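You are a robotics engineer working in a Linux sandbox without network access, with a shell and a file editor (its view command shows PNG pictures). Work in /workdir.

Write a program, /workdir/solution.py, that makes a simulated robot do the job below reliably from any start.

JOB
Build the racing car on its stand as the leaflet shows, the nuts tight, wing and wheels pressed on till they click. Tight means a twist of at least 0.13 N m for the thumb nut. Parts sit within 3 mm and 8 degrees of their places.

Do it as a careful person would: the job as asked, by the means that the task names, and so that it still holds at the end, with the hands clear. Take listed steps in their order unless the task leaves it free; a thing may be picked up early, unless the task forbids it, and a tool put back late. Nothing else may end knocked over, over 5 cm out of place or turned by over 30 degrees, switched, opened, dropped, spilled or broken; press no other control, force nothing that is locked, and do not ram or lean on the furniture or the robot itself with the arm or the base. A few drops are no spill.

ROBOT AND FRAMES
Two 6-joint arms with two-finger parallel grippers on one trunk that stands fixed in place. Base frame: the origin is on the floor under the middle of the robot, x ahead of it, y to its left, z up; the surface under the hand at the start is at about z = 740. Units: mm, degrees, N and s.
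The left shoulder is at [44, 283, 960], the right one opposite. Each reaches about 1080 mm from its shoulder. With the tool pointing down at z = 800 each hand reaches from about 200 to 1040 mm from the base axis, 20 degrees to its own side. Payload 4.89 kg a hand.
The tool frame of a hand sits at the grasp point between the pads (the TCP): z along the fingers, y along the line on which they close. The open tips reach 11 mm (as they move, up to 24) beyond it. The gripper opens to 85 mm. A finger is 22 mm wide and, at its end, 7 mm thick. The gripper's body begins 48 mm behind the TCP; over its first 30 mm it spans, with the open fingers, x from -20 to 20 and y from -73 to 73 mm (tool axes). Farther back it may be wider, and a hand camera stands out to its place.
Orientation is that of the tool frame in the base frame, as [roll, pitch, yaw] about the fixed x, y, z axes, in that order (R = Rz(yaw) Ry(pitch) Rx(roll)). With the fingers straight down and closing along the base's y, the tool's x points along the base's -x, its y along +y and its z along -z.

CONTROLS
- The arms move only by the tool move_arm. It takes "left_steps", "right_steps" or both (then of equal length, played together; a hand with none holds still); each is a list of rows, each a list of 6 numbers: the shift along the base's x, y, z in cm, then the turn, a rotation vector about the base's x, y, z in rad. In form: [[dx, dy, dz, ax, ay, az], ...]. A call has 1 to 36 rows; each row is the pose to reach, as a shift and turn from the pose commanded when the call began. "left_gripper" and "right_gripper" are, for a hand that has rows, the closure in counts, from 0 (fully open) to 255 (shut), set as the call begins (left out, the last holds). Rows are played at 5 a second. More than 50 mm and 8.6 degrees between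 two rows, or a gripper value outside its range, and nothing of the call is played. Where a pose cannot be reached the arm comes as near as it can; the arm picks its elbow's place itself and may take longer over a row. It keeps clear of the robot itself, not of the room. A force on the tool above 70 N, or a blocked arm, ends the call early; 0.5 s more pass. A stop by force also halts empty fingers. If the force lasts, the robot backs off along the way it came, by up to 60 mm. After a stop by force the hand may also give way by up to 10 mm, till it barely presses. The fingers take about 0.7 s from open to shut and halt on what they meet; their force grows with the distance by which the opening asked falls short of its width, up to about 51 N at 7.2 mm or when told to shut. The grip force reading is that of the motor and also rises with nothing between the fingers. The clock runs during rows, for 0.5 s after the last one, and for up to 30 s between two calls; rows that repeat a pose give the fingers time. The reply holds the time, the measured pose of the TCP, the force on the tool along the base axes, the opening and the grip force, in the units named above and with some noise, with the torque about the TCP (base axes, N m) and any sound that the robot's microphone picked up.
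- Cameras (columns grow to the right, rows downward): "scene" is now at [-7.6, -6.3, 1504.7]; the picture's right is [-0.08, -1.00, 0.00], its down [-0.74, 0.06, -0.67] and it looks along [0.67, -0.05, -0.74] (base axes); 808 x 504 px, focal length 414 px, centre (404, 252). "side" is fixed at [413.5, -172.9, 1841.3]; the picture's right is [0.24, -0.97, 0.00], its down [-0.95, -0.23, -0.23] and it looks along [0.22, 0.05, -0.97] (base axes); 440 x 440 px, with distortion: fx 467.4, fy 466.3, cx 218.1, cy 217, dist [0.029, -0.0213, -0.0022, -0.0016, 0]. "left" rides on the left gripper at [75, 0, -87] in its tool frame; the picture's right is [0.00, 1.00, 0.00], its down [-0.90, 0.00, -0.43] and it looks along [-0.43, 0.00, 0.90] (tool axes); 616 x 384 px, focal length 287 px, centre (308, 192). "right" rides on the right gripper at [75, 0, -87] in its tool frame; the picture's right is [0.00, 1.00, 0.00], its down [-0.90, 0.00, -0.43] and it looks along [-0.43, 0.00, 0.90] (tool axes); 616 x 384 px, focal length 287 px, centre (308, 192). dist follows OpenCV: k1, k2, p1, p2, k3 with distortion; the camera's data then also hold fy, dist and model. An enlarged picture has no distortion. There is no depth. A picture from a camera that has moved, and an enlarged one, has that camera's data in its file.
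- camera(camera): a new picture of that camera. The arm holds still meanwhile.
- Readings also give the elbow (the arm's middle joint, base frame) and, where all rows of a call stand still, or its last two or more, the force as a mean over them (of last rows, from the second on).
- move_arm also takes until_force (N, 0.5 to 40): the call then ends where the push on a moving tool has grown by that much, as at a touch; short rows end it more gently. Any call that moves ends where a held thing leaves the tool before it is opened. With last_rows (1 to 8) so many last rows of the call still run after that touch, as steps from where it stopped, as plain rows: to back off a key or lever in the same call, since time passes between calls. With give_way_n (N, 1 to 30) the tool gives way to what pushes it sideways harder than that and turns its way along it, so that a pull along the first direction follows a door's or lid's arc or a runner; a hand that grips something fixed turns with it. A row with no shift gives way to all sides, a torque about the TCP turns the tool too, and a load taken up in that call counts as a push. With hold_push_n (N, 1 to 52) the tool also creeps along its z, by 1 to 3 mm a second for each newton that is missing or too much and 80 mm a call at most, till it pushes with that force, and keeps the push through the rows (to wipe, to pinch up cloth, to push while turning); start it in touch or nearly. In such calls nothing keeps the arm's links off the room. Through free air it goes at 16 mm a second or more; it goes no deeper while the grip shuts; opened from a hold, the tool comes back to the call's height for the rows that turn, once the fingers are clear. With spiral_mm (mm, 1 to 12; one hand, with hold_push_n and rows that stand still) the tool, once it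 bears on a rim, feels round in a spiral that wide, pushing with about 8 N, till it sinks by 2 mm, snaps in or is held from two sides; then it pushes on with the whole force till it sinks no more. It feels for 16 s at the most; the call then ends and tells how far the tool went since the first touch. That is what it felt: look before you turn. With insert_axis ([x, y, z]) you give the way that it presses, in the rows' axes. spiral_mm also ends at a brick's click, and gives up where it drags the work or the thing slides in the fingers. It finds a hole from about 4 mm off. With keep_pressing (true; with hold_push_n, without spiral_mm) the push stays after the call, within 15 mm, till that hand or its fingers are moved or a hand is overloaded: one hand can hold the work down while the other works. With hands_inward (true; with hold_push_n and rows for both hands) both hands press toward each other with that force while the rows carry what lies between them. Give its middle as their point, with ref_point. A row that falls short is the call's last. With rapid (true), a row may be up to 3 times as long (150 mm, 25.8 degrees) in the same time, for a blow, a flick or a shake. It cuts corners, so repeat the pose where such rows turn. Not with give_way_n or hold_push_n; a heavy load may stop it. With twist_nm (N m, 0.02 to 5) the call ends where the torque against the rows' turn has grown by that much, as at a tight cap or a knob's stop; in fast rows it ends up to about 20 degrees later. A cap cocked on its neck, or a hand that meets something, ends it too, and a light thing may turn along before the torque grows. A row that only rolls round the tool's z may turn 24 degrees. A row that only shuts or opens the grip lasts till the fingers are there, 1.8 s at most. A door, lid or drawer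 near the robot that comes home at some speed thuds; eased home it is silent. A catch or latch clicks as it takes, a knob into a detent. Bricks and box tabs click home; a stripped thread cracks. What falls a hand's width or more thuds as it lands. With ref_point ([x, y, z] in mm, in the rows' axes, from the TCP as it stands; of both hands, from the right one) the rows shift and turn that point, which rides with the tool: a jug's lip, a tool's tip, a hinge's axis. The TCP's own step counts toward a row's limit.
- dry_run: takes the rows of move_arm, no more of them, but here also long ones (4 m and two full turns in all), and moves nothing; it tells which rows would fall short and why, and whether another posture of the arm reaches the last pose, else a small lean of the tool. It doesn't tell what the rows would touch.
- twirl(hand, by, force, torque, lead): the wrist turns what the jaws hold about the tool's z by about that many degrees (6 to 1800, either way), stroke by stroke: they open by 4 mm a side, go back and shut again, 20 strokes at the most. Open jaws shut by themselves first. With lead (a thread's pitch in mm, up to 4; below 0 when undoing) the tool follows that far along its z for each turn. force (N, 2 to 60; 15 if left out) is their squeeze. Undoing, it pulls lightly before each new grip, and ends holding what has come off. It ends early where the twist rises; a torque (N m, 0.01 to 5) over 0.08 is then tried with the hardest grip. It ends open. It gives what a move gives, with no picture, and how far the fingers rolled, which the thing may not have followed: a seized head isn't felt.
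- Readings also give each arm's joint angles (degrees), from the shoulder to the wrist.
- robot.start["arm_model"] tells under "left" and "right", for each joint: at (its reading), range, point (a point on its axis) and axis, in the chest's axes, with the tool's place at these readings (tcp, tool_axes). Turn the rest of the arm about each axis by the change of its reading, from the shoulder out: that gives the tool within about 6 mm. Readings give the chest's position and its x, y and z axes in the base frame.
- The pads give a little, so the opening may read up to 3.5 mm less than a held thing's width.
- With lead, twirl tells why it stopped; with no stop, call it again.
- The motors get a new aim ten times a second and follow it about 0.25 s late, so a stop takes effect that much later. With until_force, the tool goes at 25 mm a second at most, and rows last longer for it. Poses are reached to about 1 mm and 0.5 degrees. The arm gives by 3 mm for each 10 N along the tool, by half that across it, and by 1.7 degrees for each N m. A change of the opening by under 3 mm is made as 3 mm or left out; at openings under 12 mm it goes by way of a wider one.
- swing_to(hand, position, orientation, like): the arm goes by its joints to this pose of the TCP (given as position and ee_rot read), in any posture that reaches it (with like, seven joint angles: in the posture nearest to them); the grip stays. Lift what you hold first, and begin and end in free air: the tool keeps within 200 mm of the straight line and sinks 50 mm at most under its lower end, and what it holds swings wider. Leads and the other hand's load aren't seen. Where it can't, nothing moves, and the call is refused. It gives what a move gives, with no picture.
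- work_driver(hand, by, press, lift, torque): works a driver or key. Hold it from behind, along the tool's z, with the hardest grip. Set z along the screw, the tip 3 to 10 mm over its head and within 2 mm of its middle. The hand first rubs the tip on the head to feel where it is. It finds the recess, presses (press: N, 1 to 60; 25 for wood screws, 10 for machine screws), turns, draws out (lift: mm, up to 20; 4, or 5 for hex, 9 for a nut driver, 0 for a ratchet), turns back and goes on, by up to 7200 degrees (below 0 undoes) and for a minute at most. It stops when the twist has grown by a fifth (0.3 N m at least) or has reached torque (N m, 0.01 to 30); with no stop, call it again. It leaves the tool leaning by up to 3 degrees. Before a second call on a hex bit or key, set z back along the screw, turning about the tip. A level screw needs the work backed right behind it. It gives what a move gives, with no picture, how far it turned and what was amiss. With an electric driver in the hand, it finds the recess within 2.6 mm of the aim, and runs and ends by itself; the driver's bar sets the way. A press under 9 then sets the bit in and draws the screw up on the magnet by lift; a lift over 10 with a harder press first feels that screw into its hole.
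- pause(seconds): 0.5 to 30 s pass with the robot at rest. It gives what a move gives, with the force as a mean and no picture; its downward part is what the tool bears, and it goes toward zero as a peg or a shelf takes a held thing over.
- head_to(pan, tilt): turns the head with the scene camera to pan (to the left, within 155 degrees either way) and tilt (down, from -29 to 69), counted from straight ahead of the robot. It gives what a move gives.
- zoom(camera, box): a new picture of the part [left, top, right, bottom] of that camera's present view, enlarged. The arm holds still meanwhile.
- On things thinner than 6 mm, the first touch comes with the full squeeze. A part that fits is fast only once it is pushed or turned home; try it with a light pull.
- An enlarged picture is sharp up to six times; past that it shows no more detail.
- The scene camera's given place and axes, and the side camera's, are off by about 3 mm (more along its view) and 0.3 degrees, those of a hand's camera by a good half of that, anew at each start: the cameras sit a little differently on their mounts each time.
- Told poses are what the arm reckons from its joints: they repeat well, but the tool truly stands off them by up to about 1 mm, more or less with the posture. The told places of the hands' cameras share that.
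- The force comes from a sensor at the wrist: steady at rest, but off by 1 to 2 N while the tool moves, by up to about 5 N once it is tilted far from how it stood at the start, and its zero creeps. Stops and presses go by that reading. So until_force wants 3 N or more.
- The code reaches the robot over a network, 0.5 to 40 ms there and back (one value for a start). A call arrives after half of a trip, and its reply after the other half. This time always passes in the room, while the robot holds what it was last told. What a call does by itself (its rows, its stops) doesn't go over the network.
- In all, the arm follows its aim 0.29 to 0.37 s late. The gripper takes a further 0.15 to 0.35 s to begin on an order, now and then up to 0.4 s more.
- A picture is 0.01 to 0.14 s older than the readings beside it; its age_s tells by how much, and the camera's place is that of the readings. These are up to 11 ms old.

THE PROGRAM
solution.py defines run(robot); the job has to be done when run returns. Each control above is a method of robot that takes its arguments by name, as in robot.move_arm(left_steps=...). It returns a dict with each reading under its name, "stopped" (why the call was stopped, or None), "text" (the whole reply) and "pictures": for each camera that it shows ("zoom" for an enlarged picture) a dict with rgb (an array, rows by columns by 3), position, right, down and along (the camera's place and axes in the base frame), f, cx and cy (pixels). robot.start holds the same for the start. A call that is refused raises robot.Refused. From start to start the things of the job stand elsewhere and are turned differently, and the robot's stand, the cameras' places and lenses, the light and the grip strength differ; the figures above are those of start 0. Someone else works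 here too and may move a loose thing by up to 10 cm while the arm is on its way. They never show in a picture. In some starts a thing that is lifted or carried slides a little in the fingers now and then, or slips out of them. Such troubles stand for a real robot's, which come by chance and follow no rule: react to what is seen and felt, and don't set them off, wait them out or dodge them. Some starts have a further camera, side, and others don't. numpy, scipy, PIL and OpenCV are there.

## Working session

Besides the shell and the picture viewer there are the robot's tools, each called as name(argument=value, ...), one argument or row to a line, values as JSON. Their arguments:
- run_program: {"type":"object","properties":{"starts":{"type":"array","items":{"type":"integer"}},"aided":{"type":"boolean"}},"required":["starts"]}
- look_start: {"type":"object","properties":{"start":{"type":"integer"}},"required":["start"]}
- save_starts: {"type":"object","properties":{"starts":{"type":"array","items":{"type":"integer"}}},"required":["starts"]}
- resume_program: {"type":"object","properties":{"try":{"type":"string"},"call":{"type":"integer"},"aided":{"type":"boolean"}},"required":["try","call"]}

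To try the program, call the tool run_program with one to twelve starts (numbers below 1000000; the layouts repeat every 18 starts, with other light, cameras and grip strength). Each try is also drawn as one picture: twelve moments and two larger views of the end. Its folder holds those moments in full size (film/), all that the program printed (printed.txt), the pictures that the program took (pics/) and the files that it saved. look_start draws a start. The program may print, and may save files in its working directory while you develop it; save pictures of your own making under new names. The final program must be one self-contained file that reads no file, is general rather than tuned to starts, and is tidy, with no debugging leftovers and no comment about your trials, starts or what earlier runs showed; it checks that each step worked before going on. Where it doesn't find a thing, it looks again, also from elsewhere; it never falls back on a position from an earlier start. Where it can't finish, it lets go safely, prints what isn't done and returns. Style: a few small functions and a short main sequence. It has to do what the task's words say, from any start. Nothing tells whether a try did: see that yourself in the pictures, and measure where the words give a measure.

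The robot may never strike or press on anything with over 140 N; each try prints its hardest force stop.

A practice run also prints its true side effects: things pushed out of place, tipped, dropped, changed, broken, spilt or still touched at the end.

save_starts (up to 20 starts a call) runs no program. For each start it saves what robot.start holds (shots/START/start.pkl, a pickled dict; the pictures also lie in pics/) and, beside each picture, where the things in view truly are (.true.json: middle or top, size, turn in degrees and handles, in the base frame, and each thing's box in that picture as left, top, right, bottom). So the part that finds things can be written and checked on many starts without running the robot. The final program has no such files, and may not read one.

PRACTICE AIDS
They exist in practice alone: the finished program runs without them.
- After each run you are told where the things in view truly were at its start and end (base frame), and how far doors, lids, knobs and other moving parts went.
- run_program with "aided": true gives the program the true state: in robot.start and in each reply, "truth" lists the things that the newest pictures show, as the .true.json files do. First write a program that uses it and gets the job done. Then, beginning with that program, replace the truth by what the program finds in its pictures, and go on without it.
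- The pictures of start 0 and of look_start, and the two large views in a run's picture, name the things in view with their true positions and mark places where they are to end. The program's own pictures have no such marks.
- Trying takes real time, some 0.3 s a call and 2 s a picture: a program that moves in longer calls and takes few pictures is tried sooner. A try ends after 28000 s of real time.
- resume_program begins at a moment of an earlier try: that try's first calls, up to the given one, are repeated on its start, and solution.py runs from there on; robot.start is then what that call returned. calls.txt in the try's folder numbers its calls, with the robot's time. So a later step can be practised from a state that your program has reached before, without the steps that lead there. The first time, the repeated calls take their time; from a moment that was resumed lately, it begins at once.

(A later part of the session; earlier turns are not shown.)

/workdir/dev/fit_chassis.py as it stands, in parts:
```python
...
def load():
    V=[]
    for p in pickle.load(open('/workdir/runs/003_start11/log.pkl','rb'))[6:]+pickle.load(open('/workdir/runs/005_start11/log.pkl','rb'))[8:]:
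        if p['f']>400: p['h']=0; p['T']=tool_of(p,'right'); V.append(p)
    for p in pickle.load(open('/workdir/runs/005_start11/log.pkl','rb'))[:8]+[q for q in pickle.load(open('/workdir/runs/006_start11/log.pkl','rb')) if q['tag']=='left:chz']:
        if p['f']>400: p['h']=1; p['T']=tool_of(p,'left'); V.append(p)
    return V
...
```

```bash
cd /workdir && cat src/a_geometry.py src/b_models.py
```

```text
"""Builds the racing car on its stand, step by step as its leaflet shows.

Poses are 4x4 matrices; units are mm, degrees and N. Every thing is modelled as a few convex solids. The same
models serve to find things by colour, to measure their poses by their edges, and to keep the hands clear of them.
"""
from dataclasses import dataclass
from functools import lru_cache
from itertools import product

import cv2
import numpy as np
from scipy.spatial.transform import Rotation


# ---------------------------------------------------------------- poses and solids

def shift(x=0.0, y=0.0, z=0.0):
    pose = np.eye(4)
    pose[:3, 3] = x, y, z
    return pose


def turn(axes, angles):
    pose = np.eye(4)
    pose[:3, :3] = Rotation.from_euler(axes, angles, degrees=True).as_matrix()
    return pose


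def nudge(step):
    """The pose of a shift and a rotation vector (rad)."""
    pose = shift(*step[:3])
    pose[:3, :3] = Rotation.from_rotvec(step[3:]).as_matrix()
    return pose


def inverse(pose):
    return np.linalg.inv(pose)


def apply(pose, points):
    return np.asarray(points, float) @ pose[:3, :3].T + pose[:3, 3]


def heading(pose):
    return np.degrees(np.arctan2(pose[1, 0], pose[0, 0]))


def gap(a, b):
    """The shift and the rotation vector that lead from pose a to pose b."""
    return b[:3, 3] - a[:3, 3], Rotation.from_matrix(b[:3, :3] @ a[:3, :3].T).as_rotvec()


def apart(a, b):
    """The distance and the angle between two poses."""
    move, spin = gap(a, b)
    return np.linalg.norm(move), np.degrees(np.linalg.norm(spin))


def unit(vectors):
    return vectors / np.maximum(np.linalg.norm(vectors, axis=-1, keepdims=True), 1e-9)


class Solid:
    """A convex outline swept along an axis. With low == high it is a mark on a face that looks along `facing`."""

    def __init__(self, outline, low, high, axis="z", colour=None, edges=True, facing=1):
        outline = np.array(outline, float)
        self.outline = outline[cv2.convexHull(outline.astype(np.float32), returnPoints=False).ravel()]
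        self.low, self.high = sorted((low, high))
        self.roll, self.colour, self.edges, self.facing = ("xyz".index(axis) + 1) % 3, colour, edges, facing
        sides = np.roll(self.outline, -1, 0) - self.outline
        self.lengths = np.linalg.norm(sides, axis=1)
        self.along = self.place(unit(sides), 0)
        self.outward = self.place(unit(sides[:, ::-1] * [1, -1]), 0)
        self.up = self.place(np.zeros((1, 2)), 1)[0]
        self.corners = np.vstack([self.place(self.outline, self.low), self.place(self.outline, self.high)])

    def place(self, flat, height):
        return np.roll(np.c_[flat, np.broadcast_to(height, len(flat))], self.roll, axis=1)

    def planes(self):
        normals = np.vstack([self.outward, self.up, -self.up])
        return np.c_[normals, (normals @ self.corners.T).max(1)]

    def edge_samples(self, spacing):
        """Rows of a point, the edge's direction, the normals of both faces, and whether the edge is sharp."""
        rows, flat = [], self.low == self.high
        ends = np.cumsum(self.lengths)
        count = max(int(ends[-1] / spacing), 12)
        for run in (np.arange(count) + 0.5) * ends[-1] / count:
            i = np.searchsorted(ends, run)
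            foot = self.corners[i] + self.along[i] * (run - ends[i] + self.lengths[i])
            if flat:
                rows.append([*foot, *self.along[i], *self.up * self.facing, *self.up * self.facing, 1])
            else:
                rows.append([*foot, *self.along[i], *self.outward[i], *-self.up, 1])
                rows.append([*foot + self.up * (self.high - self.low), *self.along[i], *self.outward[i], *self.up, 1])
        for i, rise in product(range(len(ends)), np.arange(spacing / 2, self.high - self.low, spacing)):
            a, b = self.outward[i - 1], self.outward[i]
            rows.append([*self.corners[i] + self.up * rise, *self.up, *a, *b, a @ b < 0.75])
        return rows


def rounded(u0, u1, v0, v1, radius, steps=4):
    arc = np.linspace(0, np.pi / 2, steps + 1)
    middles = ((u1 - radius, v1 - radius), (u0 + radius, v1 - radius), (u0 + radius, v0 + radius),
               (u1 - radius, v0 + radius))
    points = [(u + radius * np.cos(a + k * np.pi / 2), v + radius * np.sin(a + k * np.pi / 2))
              for k, (u, v) in enumerate(middles) for a in arc]
    return np.unique(np.round(points, 3), axis=0)


def box(x0, x1, y0, y1, z0, z1, colour=None, radius=0.0, **options):
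    return Solid(rounded(*sorted((x0, x1)), *sorted((y0, y1)), radius), z0, z1, "z", colour, **options)


def rod(axis, u, v, radius, low, high, colour=None, **options):
    """A cylinder; u and v are the two coordinates that follow its axis in the order x, y, z."""
    outline = rounded(u - radius, u + radius, v - radius, v + radius, radius, 4 if radius < 6 else 7)
    return Solid(outline, low, high, axis, colour, **options)


class Model:
    """The shape of a thing in its own frame."""

    def __init__(self, *solids, spacing=1.5):
        self.solids, self.spacing = solids, spacing
        self.bodies = [s for s in solids if s.high > s.low]
        planes = [s.planes() for s in self.bodies]
        self.planes = np.vstack(planes).astype(np.float32)
        self.first = np.cumsum([0] + [len(p) for p in planes[:-1]])
        self.corners = np.vstack([s.corners for s in self.bodies])
        self.low, self.high = self.corners.min(0), self.corners.max(0)
        self.middle, self.reach = (self.low + self.high) / 2, np.linalg.norm(self.high - self.low) / 2

    @lru_cache(None)
    def edges(self):
        return np.array([row for s in self.solids if s.edges for row in s.edge_samples(self.spacing)])

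    def distance(self, points):
        """How far points lie outside the model at least; below zero inside."""
        heights = points.astype(np.float32) @ self.planes[:, :3].T - self.planes[:, 3]
        return np.maximum.reduceat(heights, self.first, axis=1).min(1)

    def hides(self, eye, points):
        """Which points lie behind the model as seen from the eye."""
        rays = (points - eye).astype(np.float32)
        slope = rays @ self.planes[:, :3].T + np.float32(1e-6)
        cross = (self.planes[:, 3] - 0.05 - self.planes[:, :3] @ eye).astype(np.float32) / slope
        enter = np.maximum.reduceat(np.where(slope < 0, cross, 0), self.first, axis=1)
        leave = np.minimum.reduceat(np.where(slope > 0, cross, 1), self.first, axis=1)
        return ((np.minimum(leave, 1) - enter) * np.linalg.norm(rays, axis=1)[:, None] > 0.3).any(1)


# ---------------------------------------------------------------- the kit

BOTH = (-1, 1)


def pocket(x, y, half_x, half_y, top):
    """A walled recess on the deck for a part of this half length and half width."""
    a, b = half_x + 0.45, half_y + 0.45
    rims = [box(x - a - w, x + a + w, y - b - w, y + b + w, z, z) for w, z in
            ((3.1, top), (3.1, 43), (0, 43), (0, top - 1.15))]
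    ends = [box(x + s * (a + 0.1), x + s * (a + 3), y - b - 3, y + b + 3, 43, top - 1.15, edges=False) for s in BOTH]
    sides = [box(x - a, x + a, y + s * (b + 0.1), y + s * (b + 3), 43, top - 1.15, edges=False) for s in BOTH]
    return rims + ends + sides


def axle_unit(s):
    """Gearbox, shock tower, hubs and axles at the front (-1) or the rear (1)."""
    solids = [box(s * 88.3, s * 111.4, -17.6, 17.6, 43, 67.4, "dark", 2),
              box(s * 91.1, s * 108.8, -49.8, 49.8, 43, 47.1, "dark", 1),
              box(s * 111.8, s * 114.3, -30.8, 30.8, 63.5, 87.4, "dark"),
              box(s * 97, s * 103, -47, 47, 53, 65, edges=False)]
    for t in BOTH:
        solids += [box(s * 93, s * 106.9, t * 46.5, t * 55.4, 44.1, 66.6, "dark", 2),
                   rod("y", 55.9, s * 100, 3, t * 55.4, t * 70.5), rod("z", s * 100.1, t * 11, 1.65, 67.7, 67.7),
                   Solid([(t * 23, 84), (t * 31, 85), (t * 46, 49), (t * 37, 47)], s * 103, s * 112, "x", edges=False)]
    return solids


# The chassis's frame lies on the table under the middle of the stand, with x towards the car's rear.
STUDS = ((-73, 24), (45, 24))
CHASSIS = Model(
    box(-87.8, 87.8, -45.6, 45.6, 40, 43, "dark", 3), box(-136.7, -87.8, -22.8, 22.8, 40, 43, "dark", 2),
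    box(87.8, 114, -22.8, 22.8, 40, 43, edges=False), box(114.2, 129.8, -29, 29, 86.5, 89.8, "dark", 1),
    *pocket(-14, 24, 48, 17, 49.8), *pocket(-56, -25, 17, 8, 49.8), *pocket(-12, -25, 15, 11, 49.8),
    *pocket(28, -25, 15, 13, 49.8), *pocket(70, 0, 13, 22, 55.8), *axle_unit(-1), *axle_unit(1),
    rod("z", 69, -37, 6.45, 43, 58.6), *[rod("z", x, y, 4.1, 43, 64.9) for x, y in STUDS],
    *[rod("z", x, y, 1.95, 64.9, 76) for x, y in STUDS], *[rod("z", 124, s * 22, 2.75, 89.8, 100) for s in BOTH],
    *[rod("z", -128, s * 15, 2.75, 43, 66) for s in BOTH], spacing=2.5)
STAND = Model(box(-60.4, 60.4, -48, 48, 0, 8), box(-47, 47, -36, 36, 8, 40), box(-35, 35, -54.5, 54.5, 28, 42.5))
LEAFLET = Model(Solid([(0, 200), (268, 345), (268, 356), (0, 356)], -188, 188, "y"))
BOARD = Model(box(-62, 62, -70, 70, 0, 12))
BLOCK = Model(box(-22, 22, -22, 22, 0, 8, radius=12), rod("z", 0, 0, 8, 8, 22))

# A part's frame has the chassis's axes once the part is in place.
CONTROLLER = Model(box(-14.95, 14.95, -12.9, 12.9, 0, 14, "dark", 1.5),
                   *[box(-13.65, 13.65, k * 3.84 - 0.9, k * 3.84 + 0.9, 14, 22.75, "red") for k in range(-3, 4)])
RECEIVER = Model(box(-14.85, 14.85, -10.85, 10.85, 0, 18.45, "yellow", 1.5),
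                 box(8.5, 13.6, -8.55, 8.55, 18.75, 18.75, "dark"), box(-12, 5.1, -8.55, 8.55, 18.5, 18.5, "white"))
SERVO = Model(box(-16.95, 16.95, -7.9, 7.9, 0, 27.5, "purple", 1.5), rod("z", -8, 0, 5.3, 27.5, 31, "dark"),
              box(-22.9, -2.9, -3.1, 3.1, 31, 33.3, "white", 2.8))
MOTOR = Model(rod("y", 13, 0, 12.9, -20.65, 20.65, "metal"), rod("y", 13, 0, 13.05, -13.8, 13.8, "green"),
              rod("y", 13, 0, 4.2, -22, 22))
BATTERY = Model(box(-47.8, 47.8, -16.85, 16.85, 0, 21.9, "white", 2),
                *[box(s * 7.4, s * 36.6, -16.95, 16.95, 1.5, 22, "blue") for s in BOTH])
STRAP = Model(box(-66, 66, -8, 8, 0, 3.2, "orange", 3), box(-21.8, 21.8, -5.8, 5.8, 3.2, 14.5, "orange", 1.5),
              *[rod("z", s * 59, 0, 2.55, 3.2, 3.2) for s in BOTH])
NUT = Model(rod("z", 0, 0, 9.45, 2.9, 12.9, "yellow"), rod("z", 0, 0, 6, 0, 2.9, edges=False),
            rod("z", 0, 0, 2.2, 12.95, 12.95, "dark"), spacing=1.0)
AERIAL = Model(rod("z", 0, 0, 3, 0, 16, "dark"), rod("z", 0, 0, 4.9, 16, 34, "dark"),
               rod("z", 0, 0, 2.5, 34, 112, "pink"), rod("z", 0, 0, 3.2, 112, 120, "dark"))
WING = Model(box(-17, 15, -52, 52, 0, 4, "white"), box(-14.8, 14.7, -4.85, 4.85, 4, 16, "white", 1),
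             Solid([(0, 15), (4, 15), (12, 27.6), (9, 27.6)], -52, 52, "y", "white"),
             *[Solid([(0, -17), (7.2, -17), (20.1, 6.1), (20.1, 29), (0, 29)], s * 52, s * 55, "y", "red")
               for s in BOTH], *[rod("z", 0, s * 22, 3.1, 4, 4) for s in BOTH])
BUMPER = Model(box(-10, 10, -46, 46, 0, 16.35, "grey", 9), *[rod("z", 0, s * 15, 3.2, 16.4, 16.4) for s in BOTH])
WHEEL = Model(rod("y", 0, 0, 27.7, -10.3, 10.3, "dark"), rod("y", 0, 0, 25.9, -11.9, 11.9, "dark"),
              rod("y", 0, 0, 18.9, -11.95, -11.95, "yellow", facing=-1), rod("y", 0, 0, 18.9, 11.95, 11.95, "dark"))


# ---------------------------------------------------------------- the gripper

WIDEST = 85.2
CAMERA = shift(75, 0, -87) @ turn("zy", (90, -25.5))


def tip(opening):
    """How far the finger tips reach beyond the tool's origin."""
    return np.sqrt(57.5 ** 2 - (opening / 2 - 5.5) ** 2) - 33


@lru_cache(None)
def gripper(opening):
    inner, end, shut = opening / 2, tip(opening), 1 - opening / WIDEST
    knuckle = (70 - 8 * shut ** 2, -92 + 25 * shut)
    solids = [Solid([(-20, -48), (20, -48), (43, -80), (43, -100), (-43, -100), (-43, -80)], -20, 20, "x"),
              rod("z", 0, 0, 38, -205, -98), box(-54, -30, -17, 17, -123, -81), box(30, 70, -6, 6, -127, -100)]
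    for s in BOTH:
        links = [(inner, end - 38), (inner + 13, end - 37), (inner + 31, end - 44), (knuckle[0] + 1, knuckle[1] + 4),
                 (knuckle[0] - 5, knuckle[1] - 5), (14, -86), (8, -80)]
        solids += [box(-11, 11, s * inner, s * (inner + 7.5), end - 37.5, end),
                   box(-7.5, 7.5, s * (inner + 7), s * (inner + 13.5), end - 40, end - 6),
                   Solid([(s * y, z) for y, z in links], -17, 17, "x")]
    return Model(*solids)
```

```bash
cd /workdir && cat dev/xlib.py dev/e1.py dev/dimfit.py dev/mont.py
```

```text
import numpy as np, cv2, pickle
from scipy.spatial.transform import Rotation as Rot
def rz(d): return Rot.from_euler('z',d,degrees=True).as_matrix()
def ry(d): return Rot.from_euler('y',d,degrees=True).as_matrix()
def rx(d): return Rot.from_euler('x',d,degrees=True).as_matrix()
DOWN=np.diag([-1.,1,-1])
CAMP=np.array([75.,0,-87]); CAMA=np.array([-0.4305,0,0.9026])
class X:
    def __init__(s,robot):
        s.r=robot; s.last=robot.start; s.log=[]
    def pose(s,h):
        return np.array(s.last[h+'_position'],float), Rot.from_euler('xyz',s.last[h+'_ee_rot'],degrees=True).as_matrix()
    def rows(s,h,p,R,step=40,ang=8):
        p0,R0=s.pose(h); d=np.array(p,float)-p0; w=Rot.from_matrix(R@R0.T).as_rotvec()
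        n=int(max(1,np.ceil(np.linalg.norm(d)/step),np.ceil(np.degrees(np.linalg.norm(w))/ang)))
        return [list(d/10*k/n)+list(w*k/n) for k in range(1,n+1)]
    def go(s,h,p,R=None,step=40,grip=None,hold=1,**kw):
        if R is None: R=s.pose(h)[1]
        while True:
            rows=s.rows(h,p,R,step); more=len(rows)+hold>36
            rows=rows[:30] if more else rows+[rows[-1]]*hold
            a={h+'_steps':rows}
            if grip is not None: a[h+'_gripper']=int(grip)
            s.last=s.r.move_arm(**a,**kw)
            if s.last['stopped']: print('STOP',s.last['stopped'])
            if not more or s.last['stopped']: return s.last
    def look(s,h,target,dist,yaw=0,tilt=0):
        """camera axis through target, tilted from the vertical by tilt"""
        R=rz(yaw)@ry(25.5-tilt)@DOWN
        c=np.array(target,float)-R@CAMA*dist
        return s.go(h,c-R@CAMP,R)
    def pic(s,cam,tag=''):
        r=s.r.camera(camera=cam); p=r['pictures'][cam]; s.keep(p,tag,r); return p
    def zoom(s,cam,box,tag=''):
        W,H=(808,504) if cam=='scene' else (616,384)
        l,t,r_,b=box; dx=max(0,-l)-max(0,r_-W); dy=max(0,-t)-max(0,b-H); box=[l+dx,t+dy,r_+dx,b+dy]
        r=s.r.zoom(camera=cam,box=[int(round(v)) for v in box]); p=r['pictures']['zoom']; s.keep(p,tag,r); return p
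    def keep(s,p,tag,r):
        s.log.append(dict(p,tag=tag,state={k:v for k,v in s.last.items() if k not in('pictures','text','arm_model')},truth=r.get('truth')))
    def save(s): pickle.dump(s.log,open('log.pkl','wb'))
def project(p,P):
    d=np.atleast_2d(P)-p['position']; z=d@p['along']
    return np.c_[p['cx']+p['f']*(d@p['right'])/z,p['cy']+p['f']*(d@p['down'])/z]
def tip(w): return 11+np.sqrt(57.5**2-(w/2-5.5)**2)-44
def cnt(w): return int(round(255*(1-w/85.2)))
def run(robot):
    x=X(robot); O=np.array([717,-90,740.]); h='right'
    def rep(tag):
        l=x.last; extra=[t for t in l['text'].split('\n') if not t.startswith(('left','right','chest','head','t:'))]
        print(tag,(np.array(l['right_position'])-O).round(1),l['right_ee_rot'],'F',l['right_contact_force'],'T',l['right_wrist_torque'],'w',l['right_opening'],l['right_grip_force'],extra)
    def shot(P,half=60):
        p=robot.start['pictures']['scene']; u,v=project(p,P)[0]; x.zoom('scene',[u-half,v-half*.62,u+half,v+half*.62],'scene')
        print('   ',[(t['name'],t['centre'],t['yaw'],t['tilt']) for t in x.log[-1]['truth'] if t['name'] in('car chassis',) or np.linalg.norm(np.array(t['centre'])-P)<45])
    for hh in('left','right'):
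        for b in ([130,215,270,302],[346,215,486,302]): x.zoom(hh,b,hh+':fing')
    x.go('left',[520,380,1080])
    x.go(h,O+[-113,-10,170],DOWN,grip=255)
    for name,P in (('tower',[-113,-18,87.4]),('shock',[-108,-36,72]),('axle',[-100,-67,59])):
        x.go(h,O+[P[0],P[1],135],DOWN); x.go(h,O+P+[0,0,tip(0)-9],until_force=4,hold=0); rep(name); x.go(h,O+[P[0],P[1],150])
    # wheel
    W=np.array([621.1,20.43,776]); R=rz(90-4.08)@DOWN
    x.go(h,W+[0,0,130],R,grip=cnt(68)); x.go(h,W+[0,0,10],hold=2,step=25); x.go(h,W+[0,0,10],grip=255,hold=6); rep('grip'); x.go(h,W+[0,0,130])
    print(robot.camera(camera='right').keys()); x.pic(h,'wheel')
    A=O+[-100,-70.5-12,56+10]; R=rz(90)@DOWN
    x.go(h,A+[0,-10,100],R); x.go(h,A+[0,-4,0],R,hold=2); x.go(h,A+[0,-4,0],R,hold=2); rep('before'); shot(A)
    for k in range(10):
        x.go(h,x.pose(h)[0]*[0,1,0]+A*[1,0,1]+[0,3,0],R,hold=3,step=2); rep('push')
        if abs(x.last['right_contact_force'][1])>30: break
    shot(A); x.go(h,x.pose(h)[0]+[0,-2,0],grip=cnt(68),hold=5); x.go(h,A+[0,14,130]); shot(A)
    # wing
    G=np.array([826.5,-289.72,740]); R=rz(2.71)@DOWN; dz=5.5+tip(10)
    x.go(h,G+[0,0,160],R,grip=cnt(22)); x.go(h,G+[0,0,dz+20],hold=2); x.go(h,G+[0,0,dz],hold=2); x.go(h,G+[0,0,dz],grip=255,hold=5); rep('grip'); x.go(h,G+[0,0,170]); x.pic(h,'wing')
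    A=O+[124,0,90+dz]; x.go(h,A+[0,0,50],DOWN); x.go(h,A+[0,0,13],DOWN,hold=2); x.go(h,A+[0,0,13],DOWN,hold=2); rep('before')
    for k in range(10):
        x.go(h,x.pose(h)[0]*[0,0,1]+A*[1,1,0]+[0,0,-3],DOWN,hold=3,step=2); rep('push')
        if abs(x.last['right_contact_force'][2])>30: break
    shot(A); x.go(h,x.pose(h)[0]+[0,0,6],grip=cnt(22),hold=5); x.go(h,A+[0,0,80]); shot(A-[0,0,30])
    # nut
    G=np.array([593.92,-195.49,740]); dz=4+tip(19)
    x.go(h,G+[0,0,160],DOWN,grip=cnt(30)); x.go(h,G+[0,0,dz+20],hold=2); x.go(h,G+[0,0,dz],hold=2); x.go(h,G+[0,0,dz],grip=255,hold=5); rep('grip'); x.go(h,G+[0,0,150]); x.pic(h,'nut')
    A=O+[-73,24,76+dz]; x.go(h,A+[0,0,40],DOWN); x.go(h,A+[0,0,5],DOWN,hold=2); x.go(h,A+[0,0,5],DOWN,hold=2); rep('before')
    x.go(h,A+[0,0,-12],until_force=4,hold=0,step=1.5); rep('touch')
    for k in range(4):
        x.last=robot.twirl(hand=h,by=720,force=15,torque=0.2,lead=0.7); rep('twirl'); print(x.last['right_joint angles']); shot(A-[0,0,25],40)
    x.go(h,A+[0,0,80]); shot(A-[0,0,25],40)
    x.save()
"""Fits named dimensions of a model function, plus pose(s) and mount, to logged pictures (development only)."""
import sys, pickle; sys.path.insert(0,'/workdir/src')
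from a_geometry import *
import a_geometry
NOM=np.eye(4); NOM[:3,:3]=np.c_[[0,1,0],[-.9026,0,-.4305],[-.4305,0,.9026]]; NOM[:3,:3]=Rotation.from_matrix(NOM[:3,:3]).as_matrix(); NOM[:3,3]=[75,0,-87]
def tool_of(p,h):
    A=np.c_[p['right'],p['down'],p['along']]; T=np.eye(4); T[:3,:3]=Rotation.from_matrix(A@NOM[:3,:3].T).as_matrix(); T[:3,3]=p['state'][h+'_position']; return T
def mount(e): return NOM@nudge(np.r_[e[:3],np.radians(e[3:])])
def proj(p,X): return X[:,:2]/X[:,2:]*p['f']+[p['cx']-.5,p['cy']-.5]
def visible(model,M,p,extra=None):
    E=model.edges(); eye=inverse(M)[:3,3]; to=unit(eye-E[:,:3])
    a=(E[:,6:9]*to).sum(1)>0; b=(E[:,9:12]*to).sum(1)>0
    X=apply(M,E[:,:3]); uv=proj(p,X)
    ok=np.where(E[:,12]>0,a|b,a!=b)&(X[:,2]>20)&(uv>8).all(1)&(uv<[608,376]).all(1)
    i=np.flatnonzero(ok); i=i[~model.hides(eye,E[i,:3])]
    if extra is not None and len(i): i=i[~extra[0].hides(inverse(extra[1])[:3,3],apply(inverse(extra[1]),X[i]))]
    return i
def measure(p,M,E,reach):
    X=apply(M,E[:,:3]); uv=proj(p,X); t=unit(proj(p,apply(M,E[:,:3]+E[:,3:6]*.1))-uv); n=t[:,::-1]*[1,-1]
    sc=p['f']/X[:,2]; R=max(3,int(np.ceil(reach*np.median(sc)))); s=np.arange(-R-1,R+2,1.0)
    im=cv2.GaussianBlur(p['rgb'].astype(np.float32),(0,0),0.8); pr=0
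    for k in(-2,0,2):
        g=(uv[:,None]+n[:,None]*s[None,:,None]+t[:,None]*k).astype(np.float32); pr=pr+cv2.remap(im,g[...,0],g[...,1],cv2.INTER_LINEAR)/3
    g=np.linalg.norm(pr[:,2:]-pr[:,:-2],axis=2)/2; s=s[1:-1]
    l,c,r=g[:,:-2],g[:,1:-1],g[:,2:]; pk=(c>l)&(c>=r); pos=s[1:-1]+np.where(pk,0.5*(l-r)/np.minimum(l-2*c+r,-1e-6),0)
    w=pk*c**3/(c**3+5**3)
    return uv,n,sc,pos,w
def draw(p,model,M,extra=None,gamma=.7,rot=True,color=(0,255,0)):
    im=((p['rgb']/255.)**gamma*255).astype(np.uint8); i=visible(model,M,p,extra)
    for u,v in proj(p,apply(M,model.edges()[i,:3])): cv2.circle(im,(int(u*16),int(v*16)),14,color,-1,cv2.LINE_AA,4)
    return im[::-1,::-1,::-1] if rot else im[:,:,::-1]
def sheet(ims,cols,path='/tmp/a.png'):
    ims=list(ims)
    while len(ims)%cols: ims.append(ims[0]*0)
    cv2.imwrite(path,np.vstack([np.hstack(ims[k:k+cols]) for k in range(0,len(ims),cols)]))
class Frozen:
    """keeps the sample layout while dimensions are varied: moves samples with their solid's corners"""
    def __init__(s,model):
        s.W=[]; s.idx=[]
        for k,so in enumerate(model.solids):
            if not so.edges: continue
            P=np.array(so.edge_samples(model.spacing))[:,:3]; C=so.corners; n=len(so.outline)
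            pairs=[(i,(i+1)%n) for i in range(n)]+[(n+i,n+(i+1)%n) for i in range(n)]+[(i,n+i) for i in range(n)]
            A=C[[a for a,b in pairs]]; D=C[[b for a,b in pairs]]-A
            t=np.clip(((P[:,None]-A)*D).sum(2)/np.maximum((D*D).sum(1),1e-9),0,1); j=np.linalg.norm(A+t[...,None]*D-P[:,None],axis=2).argmin(1)
            s.W.append((k,np.array(pairs)[j],t[np.arange(len(P)),j][:,None],C))
    def points(s,model):
        o=[]
        for k,pr,t,C0 in s.W:
            C=model.solids[k].corners; m=len(C)//2; n=len(C0)//2
            C=np.vstack([C[:m][np.linalg.norm(C0[:n,None]-C[None,:m],axis=2).argmin(1)],C[m:][np.linalg.norm(C0[n:,None]-C[None,m:],axis=2).argmin(1)]])
            o.append(C[pr[:,0]]*(1-t)+C[pr[:,1]]*t)
        return np.vstack(o)
def fit(make,dims,free,views,place,x0,sig,reaches=(2,1.5,1,.7,.5,.5),dsig=1.0,extra=None,verbose=True):
    """place(x,view)->camera-from-model; x0 with prior widths sig"""
    dims=dict(dims); d0=dict(dims); x=np.array(x0,float); x0=x.copy(); sig=np.r_[sig,[dsig]*len(free)]
    for reach in reaches:
        model=make(**dims); E=model.edges(); dP=[]
        if free:
            fz=Frozen(model)
            for k in free: dP.append((fz.points(make(**{**dims,k:dims[k]+.05}))-fz.points(model))/.05)
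        Js,Ps,Ws,Ss=[],[],[],[]
        for p in views:
            M=place(x,p); i=visible(model,M,p,extra(x,p) if extra else None)
            if len(i)<5: continue
            uv,n,sc,pos,w=measure(p,M,E[i],reach); J=[]
            for k in range(len(x)):
                y=x.copy(); y[k]+=.01; J.append(((proj(p,apply(place(y,p),E[i,:3]))-uv)*n).sum(1)/.01)
            for d in dP: J.append(((proj(p,apply(M,E[i,:3]+d[i]*.01))-uv)*n).sum(1)/.01)
            Js.append(np.array(J).T/sc[:,None]); Ps.append(pos/sc[:,None]); Ws.append(w); Ss.append(sc)
        cur=np.r_[x-x0,[dims[k]-d0[k] for k in free]]; step=np.zeros(len(cur))
        for s_ in reach*np.array([.5,.5,.4,.4,.3,.3,.25,.25]):
            H=np.diag(1/sig**2); b=-cur/sig**2; inl=[]
            for J,pos,w,sc in zip(Js,Ps,Ws,Ss):
                s2=np.maximum(s_,.6/sc)[:,None]; r=pos-(J@step)[:,None]; k=w*np.exp(-.5*(r/s2)**2); tot=k.sum(1)
                W=tot/(tot+.15)/s2[:,0]**2/8; m=(k*pos).sum(1)/(tot+1e-9); H=H+(J*W[:,None]).T@J; b=b+J.T@(W*m); inl.append(np.minimum(tot,1).mean())
            step=np.linalg.solve(H,b)
        x+=step[:len(x)]
        for k,v in zip(free,step[len(x):]): dims[k]+=v
    sd=np.sqrt(np.diag(np.linalg.inv(H)))
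    if verbose: print('x',x.round(2).tolist(),'inl',np.mean(inl).round(2)); print(', '.join(f"{k}={dims[k]:.2f}"+(f"(±{s:.1f})" if s>.15 else '') for k,s in zip(free,sd[len(x):])))
    return x,dims
import sys, cv2, numpy as np
# usage: mont.py out cols [r] files...
out,cols=sys.argv[1],int(sys.argv[2]); fs=sys.argv[3:]
rot=fs[0]=='r'
if rot: fs=fs[1:]
ims=[cv2.imread(f) for f in fs]
h=max(i.shape[0] for i in ims); w=max(i.shape[1] for i in ims)
o=[]
for f,i in zip(fs,ims):
    if rot: i=i[::-1,::-1]
    c=np.zeros((h,w,3),np.uint8); c[:i.shape[0],:i.shape[1]]=i
    cv2.putText(c,f.split('/')[-1][:-4],(3,14),0,0.45,(0,255,255),1); o.append(c)
while len(o)%cols: o.append(o[0]*0)
cv2.imwrite(out,np.vstack([np.hstack(o[k:k+cols]) for k in range(0,len(o),cols)]))
```

View /workdir/start0/pics/000_scene.png

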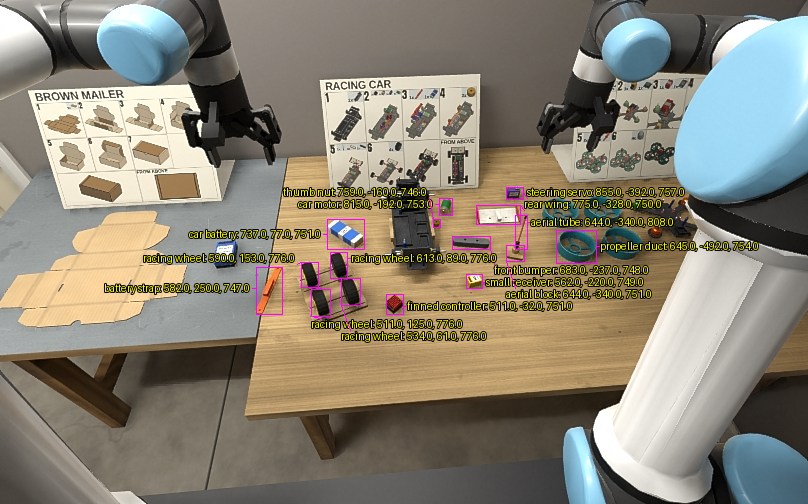

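```bash
cd /workdir && cat shots/0/pics/000_scene.true.json; echo; ls runs/007_start11 runs/007_start11/pics; cat runs/007_start11/printed.txt | cut -c1-330
```

```text
{"time_s": 0.0, "things": [{"name": "car battery", "centre": [737.0, 77.0, 751.0], "size": [34.0, 96.0, 22.0], "yaw": -44.0, "tilt": 0, "foot_top_z": [740.0, 762.0], "box": [327, 219, 364, 249]}, {"name": "finned controller", "centre": [511.0, -32.0, 751.0], "size": [26.0, 30.0, 23.0], "yaw": -139.0, "tilt": 0, "foot_top_z": [740.0, 763.0], "box": [386, 294, 403, 314]}, {"name": "small receiver", "centre": [562.0, -220.0, 749.0], "size": [22.0, 30.0, 19.0], "yaw": 13.0, "tilt": 0, "foot_top_z": [740.0, 759.0], "box": [466, 274, 482, 288]}, {"name": "steering servo", "centre": [855.0, -392.0, 757.0], "size": [16.0, 40.0, 34.0], "yaw": -2.0, "tilt": 0, "foot_top_z": [740.0, 774.0], "box": [506, 187, 523, 199]}, {"name": "car motor", "centre": [815.0, -192.0, 753.0], "size": [44.0, 26.0, 26.0], "yaw": -21.0, "tilt": 0, "foot_top_z": [740.0, 766.0], "box": [439, 198, 452, 215]}, {"name": "battery strap", "centre": [582.0, 250.0, 747.0], "size": [16.0, 132.0, 15.0], "yaw": -102.0, "tilt": 0, "foot_top_z": [740.0, 755.0], "box": [256, 267, 282, 314]}, {"name": "front bumper", "centre": [683.0, -237.0, 748.0], "size": [92.0, 20.0, 17.0], "yaw": -101.0, "tilt": 0, "foot_top_z": [740.0, 757.0], "box": [452, 236, 490, 249]}, {"name": "aerial tube", "centre": [644.0, -340.0, 808.0], "size": [10.0, 10.0, 120.0], "yaw": -109.0, "tilt": 0, "foot_top_z": [748.0, 868.0], "box": [515, 215, 527, 249]}, {"name": "racing wheel", "centre": [511.0, 125.0, 776.0], "size": [56.0, 56.0, 24.0], "yaw": 20.0, "tilt": 90, "foot_top_z": [747.0, 805.0], "box": [311, 289, 330, 316]}, {"name": "racing wheel", "centre": [534.0, 61.0, 776.0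], "size": [56.0, 56.0, 24.0], "yaw": -160.0, "tilt": 90, "foot_top_z": [747.0, 805.0], "box": [341, 278, 360, 305]}, {"name": "racing wheel", "centre": [590.0, 153.0, 776.0], "size": [56.0, 56.0, 24.0], "yaw": 20.0, "tilt": 90, "foot_top_z": [747.0, 805.0], "box": [301, 262, 318, 287]}, {"name": "racing wheel", "centre": [613.0, 89.0, 776.0], "size": [56.0, 56.0, 24.0], "yaw": -160.0, "tilt": 90, "foot_top_z": [747.0, 805.0], "box": [330, 252, 347, 278]}, {"name": "thumb nut", "centre": [759.0, -160.0, 746.0], "size": [19.0, 19.0, 13.0], "yaw": 83.0, "tilt": 0, "foot_top_z": [740.0, 753.0], "box": [433, 219, 440, 227]}, {"name": "rear wing", "centre": [775.0, -328.0, 750.0], "size": [110.0, 46.0, 20.0], "yaw": -91.0, "tilt": 0, "foot_top_z": [740.0, 760.0], "box": [476, 205, 520, 224]}, {"name": "aerial block", "centre": [644.0, -340.0, 751.0], "size": [40.0, 40.0, 22.0], "yaw": -109.0, "tilt": 0, "foot_top_z": [740.0, 762.0], "box": [506, 245, 524, 261]}, {"name": "propeller duct", "centre": [645.0, -492.0, 754.0], "size": [87.0, 87.0, 27.0], "yaw": -90.0, "tilt": 0, "foot_top_z": [740.0, 767.0], "box": [556, 230, 596, 263]}]}
runs/007_start11:
calls.txt
film
film.png
log.pkl
pics
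printed.txt
solution.py

runs/007_start11/pics:
000_left.json
000_left.png
000_right.json
000_right.png
000_scene.json
000_scene.png
000_side.json
000_side.png
001_zoom.json
001_zoom.png
002_zoom.json
002_zoom.png
003_zoom.json
003_zoom.png
004_zoom.json
004_zoom.png
024_right.json
024_right.png
025_right.json
025_right.png
030_zoom.json
030_zoom.png
038_zoom.json
038_zoom.png
041_zoom.json
041_zoom.png
049_right.json
049_right.png
067_zoom.json
067_zoom.png
071_zoom.json
071_zoom.png
078_right.json
078_right.png
085_zoom.json
085_zoom.png
088_zoom.json
088_zoom.png
090_zoom.json
090_zoom.png
092_zoom.json
092_zoom.png
095_zoom.json
095_zoom.png
STOP stopped in row 1 (right hand): the force on the tool changed by as much as was asked; the commanded pose now lies on the row's line, as far along as the tool got
tower [-112.6  -17.9  111.6] [-180.0, 0.2, 180.0] F [1.4, 0.1, 2.1] T [0.02, 0.02, 0.0] w 0.0 35.9 ["stopped in row 1 (right hand): the force on the tool changed by as much as was asked; the commanded pose now lies on the row's line, as far along as the tool got"]
STOP stopped in row 2 (right hand): the force on the tool changed by as much as was asked; the commanded pose now lies on the row's line, as far along as the tool got
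shock [-108.   -36.2  111.2] [-180.0, 0.1, 180.0] F [0.4, 0.0, 1.1] T [0.0, 0.01, 0.0] w 0.0 32.9 ["stopped in row 2 (right hand): the force on the tool changed by as much as was asked; the commanded pose now lies on the row's line, as far along as the tool got"]
STOP stopped in row 2 (right hand): the force on the tool changed by as much as was asked; the commanded pose now lies on the row's line, as far along as the tool got
axle [-100.3  -66.7   83. ] [-180.0, -0.3, -180.0] F [-1.8, -1.4, 4.3] T [0.05, 0.06, -0.01] w 0.0 33.0 ["stopped in row 2 (right hand): the force on the tool changed by as much as was asked; the commanded pose now lies on the row's line, as far along as the tool got"]
grip [-96.2 110.8  46.2] [-180.0, 0.1, -94.1] F [-0.3, 0.2, 0.8] T [-0.03, -0.07, -0.01] w 55.5 45.3 []
dict_keys(['stopped', 'text', 'taken', 'truth', 'pictures'])
before [-100.2  -86.7   66.4] [-180.0, -0.3, -90.0] F [0.6, 0.6, 0.0] T [-0.08, 0.08, -0.01] w 55.5 45.2 []
    [('racing wheel', [616.0, -177.0, 796.0], -172.0, 90), ('car chassis', [717.0, -90.0, 811.0], -90.0, 0)]
push [-100.   -84.3   65.6] [180.0, 0.3, -90.0] F [0.4, 0.2, 0.4] T [-0.03, 0.04, 0.0] w 55.5 44.6 []
push [-100.6  -82.2   65.3] [180.0, -0.4, -90.1] F [-0.2, -3.9, 0.6] T [0.06, -0.04, -0.03] w 55.5 45.3 []
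push [-100.5  -82.2   65.4] [179.9, -0.3, -90.2] F [-1.8, -11.6, -0.8] T [-0.05, -0.01, -0.04] w 55.5 44.9 []
push [-100.3  -82.3   65.5] [179.8, -0.2, -90.0] F [-3.5, -23.1, -1.6] T [-0.17, 0.06, -0.08] w 55.5 45.3 []
push [-100.1  -82.2   65.7] [179.7, -0.4, -90.0] F [-5.9, -31.4, -0.9] T [-0.22, 0.06, -0.08] w 55.5 44.7 []
    [('racing wheel', [617.0, -172.0, 795.0], -169.0, 89), ('car chassis', [717.0, -90.0, 811.0], -91.0, 0)]
    [('car chassis', [717.0, -90.0, 811.0], -91.0, 0)]
grip [ 109.3 -199.1   30.3] [179.8, -0.3, -177.4] F [0.2, -0.3, 0.5] T [0.04, 0.03, 0.01] w 10.0 46.0 []
before [124.    0.  133.1] [-179.9, 0.0, 180.0] F [-0.3, 0.1, 0.4] T [-0.02, -0.05, 0.01] w 10.0 45.8 []
push [124.3  -0.2 131.1] [179.9, 0.1, -180.0] F [0.2, -0.5, 2.5] T [0.08, -0.05, -0.01] w 10.0 45.8 []
push [123.8   0.  127.6] [179.9, 0.2, -180.0] F [0.9, -0.5, 2.9] T [0.08, -0.04, -0.01] w 10.0 46.1 []
push [1.249e+02 1.000e-01 1.256e+02] [179.9, 0.4, -180.0] F [2.6, -0.4, 4.6] T [0.03, -0.14, 0.02] w 10.0 45.7 []
push [123.6   0.6 122.4] [-179.9, -0.4, 179.9] F [2.4, 0.2, 3.9] T [0.06, -0.11, -0.06] w 10.0 46.0 []
push [124.2  -0.2 119. ] [-179.9, -0.1, 179.8] F [2.0, -0.1, 4.7] T [0.04, -0.17, -0.04] w 10.0 45.8 []
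push [124.1  -0.3 116.3] [-179.9, 0.2, -179.7] F [1.8, -0.1, 4.0] T [0.14, -0.08, -0.03] w 10.0 46.6 []
push [123.8   0.  112.7] [-179.8, 0.0, 179.9] F [2.0, 0.3, 3.6] T [-0.06, -0.08, 0.0] w 10.0 45.5 []
push [123.6   0.  109.7] [179.7, -0.3, -180.0] F [1.7, 0.0, 2.8] T [-0.06, -0.12, 0.04] w 10.0 45.9 []
push [ 1.241e+02 -1.000e-01  1.066e+02] [179.9, 0.0, -179.9] F [1.1, -1.0, 3.1] T [0.0, -0.17, 0.03] w 10.0 45.6 []
push [ 1.233e+02 -1.000e-01  1.031e+02] [179.9, 0.0, -179.9] F [0.9, -0.9, 2.6] T [0.02, -0.13, 0.03] w 10.0 46.0 []
    [('rear wing', [847.0, -90.0, 823.0], -90.0, 0), ('car chassis', [730.0, -89.0, 828.0], -91.0, 21)]
    [('rear wing', [826.0, -95.0, 811.0], -94.0, 15), ('car chassis', [753.0, -89.0, 812.0], -93.0, 2)]
STOP stopped in row 4 (right hand): the held thing left the tool; the commanded pose is now the measured one
grip [-121.2 -105.4   32.3] [179.8, 0.5, 179.8] F [0.5, -0.6, 2.3] T [-0.03, 0.03, -0.01] w 26.5 33.7 ['stopped in row 4 (right hand): the held thing left the tool; the commanded pose is now the measured one']
before [-74.3  24.9 112.2] [179.7, 0.1, 180.0] F [-6.1, -0.3, 17.4] T [0.24, 0.1, 0.1] w 26.5 33.0 []
STOP stopped in row 3 (right hand): the force on the tool changed by as much as was asked; the commanded pose now lies on the row's line, as far along as the tool got
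touch [-72.5  24.5 114.5] [179.5, 0.3, 179.9] F [1.4, -1.6, 7.0] T [0.18, -0.05, -0.04] w 26.5 33.1 ["stopped in row 3 (right hand): the force on the tool changed by as much as was asked; the commanded pose now lies on the row's line, as far along as the tool got"]
twirl [-73.   24.3 114.9] [-179.9, -0.1, 179.9] F [0.0, 0.1, 0.9] T [0.04, -0.05, 0.0] w 26.5 33.5 ['fingers rolled: 0.0', 'strokes: 0', 'stopped: the jaws are shut, and hold nothing']
[19.9, 34.5, 0.0, 88.4, 122.8, 90.1, 20.0]
    [('car chassis', [753.0, -89.0, 812.0], -94.0, 2)]
twirl [-73.   24.3 114.9] [-179.9, -0.1, 179.9] F [-0.4, 0.2, 0.7] T [0.01, -0.09, -0.01] w 26.5 33.4 ['fingers rolled: 0.0', 'strokes: 0', 'stopped: the jaws are shut, and hold nothing']
[19.9, 34.5, 0.0, 88.3, 122.8, 90.0, 20.0]
    [('car chassis', [753.0, -89.0, 812.0], -94.0, 2)]
twirl [-73.   24.3 114.9] [-179.9, -0.1, 179.9] F [-0.4, -0.3, 0.9] T [0.07, -0.09, -0.01] w 26.5 33.4 ['fingers rolled: 0.0', 'strokes: 0', 'stopped: the jaws are shut, and hold nothing']
[19.9, 34.5, 0.0, 88.3, 122.8, 90.1, 20.0]
    [('car chassis', [753.0, -89.0, 812.0], -94.0, 2)]
twirl [-73.   24.3 114.9] [-179.9, -0.1, 179.9] F [-0.4, 0.2, 0.7] T [0.01, -0.08, 0.0] w 26.5 33.7 ['fingers rolled: 0.0', 'strokes: 0', 'stopped: the jaws are shut, and hold nothing']
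[19.9, 34.5, 0.0, 88.3, 122.8, 90.1, 20.0]
    [('car chassis', [753.0, -89.0, 812.0], -94.0, 2)]
    [('car chassis', [753.0, -89.0, 812.0], -94.0, 2)]
```

```bash
cd /workdir && python3 -c "
import json
for t in json.load(open('shots/11/pics/000_scene.true.json'))['things']: print(t['name'],t['centre'],t['yaw'],t['tilt'],t['size'])
"; python3 dev/mont.py /tmp/a.png 2 runs/007_start11/pics/024_right.png runs/007_start11/pics/049_right.png runs/007_start11/pics/030_zoom.png runs/007_start11/pics/038_zoom.png; cat dev/fit_parts.py | tail -25
```

```text
car battery [835.0, 137.0, 751.0] 6.0 0 [34.0, 96.0, 22.0]
finned controller [830.0, 18.0, 751.0] 75.0 0 [26.0, 30.0, 23.0]
small receiver [742.0, -185.0, 749.0] -49.0 0 [22.0, 30.0, 19.0]
steering servo [604.0, -342.0, 757.0] -2.0 0 [16.0, 40.0, 34.0]
car motor [771.0, 25.0, 753.0] 87.0 0 [44.0, 26.0, 26.0]
battery strap [977.0, 178.0, 747.0] -92.0 0 [16.0, 132.0, 15.0]
front bumper [734.0, -273.0, 748.0] -110.0 0 [92.0, 20.0, 17.0]
aerial tube [768.0, -394.0, 808.0] -62.0 0 [10.0, 10.0, 120.0]
racing wheel [542.0, 94.0, 776.0] -4.0 90 [56.0, 56.0, 24.0]
racing wheel [537.0, 27.0, 776.0] 176.0 90 [56.0, 56.0, 24.0]
racing wheel [626.0, 88.0, 776.0] -4.0 90 [56.0, 56.0, 24.0]
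racing wheel [621.0, 20.0, 776.0] 176.0 90 [56.0, 56.0, 24.0]
thumb nut [594.0, -195.0, 746.0] 29.0 0 [19.0, 19.0, 13.0]
rear wing [833.0, -289.0, 750.0] -87.0 0 [110.0, 46.0, 20.0]
wheel board [580.0, 57.0, 746.0] -94.0 0 [124.0, 140.0, 12.0]
car chassis [714.0, -90.0, 811.0] -90.0 0 [111.0, 267.0, 61.0]
def batt(**d):
    g=G(d); return Model(box(-g.a,g.a,-g.b,g.b,0,g.h,radius=2),*[box(s*g.b0,s*g.b1,-g.b-.1,g.b+.1,1.5,g.h+.1) for s in(-1,1)])
def strap(**d):
    g=G(d); return Model(box(-g.a,g.a,-g.b,g.b,0,g.t,radius=3),box(-g.ra,g.ra,-g.rb,g.rb,g.t,g.h,radius=1.5),*[rod('z',s*g.x,0,g.r,g.t,g.t) for s in(-1,1)])
J=[('finned controller',ctrl,dict(a=15,b=13,h=14,H=23,fa=14,p=3.8,t=.7),(830,18,740,165)),
('small receiver',rx,dict(a=15,b=11,h=18,s0=8.7,s1=13.7,sb=8.7,l0=-12.3,l1=5.2),(742,-185,740,41)),
('steering servo',servo,dict(a=17,b=8,h=28,dx=-8,dr=5.3,h1=31,h2=33.5,x0=-23,x1=-3,hb=3),(604,-342,740,88)),
('car motor',motor,dict(r=12.9,a=20.7,gr=13.5,nr=4,n=22),(771,25,740,-3)),
('front bumper',bumper,dict(a=10,b=46,h=16,y=15,r=3.2),(734,-273,740,-20)),
('rear wing',wing,dict(x0=-16,x1=14,y0=52,y1=55,t=4,fz=13,fx=28,r0=-14,r1=14,rb=4.5,rh=18,e0=-16,e1=30,ez0=6,ez=20,em=8,r=3),(826,-289.4,740,3)),
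('thumb nut',nut,dict(r=9.3,z0=2,z1=13,hr=2.2),(594,-195,740,0)),
('racing wheel',wheel,dict(r=28,w=9,r2=25.5,w2=12,ri=19,br=7,bw=12.3),(621,20,776,-4)),
('car battery',batt,dict(a=48,b=17,h=22,b0=7.5,b1=37),(835,137,740,96)),
('battery strap',strap,dict(a=66,b=8,t=3,ra=24,rb=5,h=15,x=59,r=2.6),(977,178,740,-2))]
ims=[]
for name,make,D,p0 in J:
    V=[p for p in L if p['tag'].endswith(name)]; h=V[0]['tag'].split(':')[0]; o=np.array([-.83,-.16,-.72])*(h=='left')
    for k,p in enumerate(V): p['C']=inverse(shift(*o)@tool_of(p,h)@mount(E[h])); p['k']=k
    place=lambda x,p: p['C']@shift(*x[:3])@turn('z',x[3])@shift(*(x[4+3*p['k']:7+3*p['k']]))
    x0=list(p0)+[0]*9; sig=[2,2,.2 if 'wheel' not in name else 1,2]+[.12]*9
    print(name,end=' '); x,_=fit(make,D,[],V,place,x0,sig,reaches=(3,2),verbose=False)
    x,d=fit(make,D,list(D),V,place,x,sig,reaches=(2.5,2,1.5,1,.7,.5))
    k=2 if name in('rear wing','racing wheel','battery strap') else 1
    ims.append(cv2.resize(draw(V[k],make(**d),place(x,V[k]),gamma=.8),None,fx=.6,fy=.6,interpolation=cv2.INTER_AREA))
sheet(ims,4)
```

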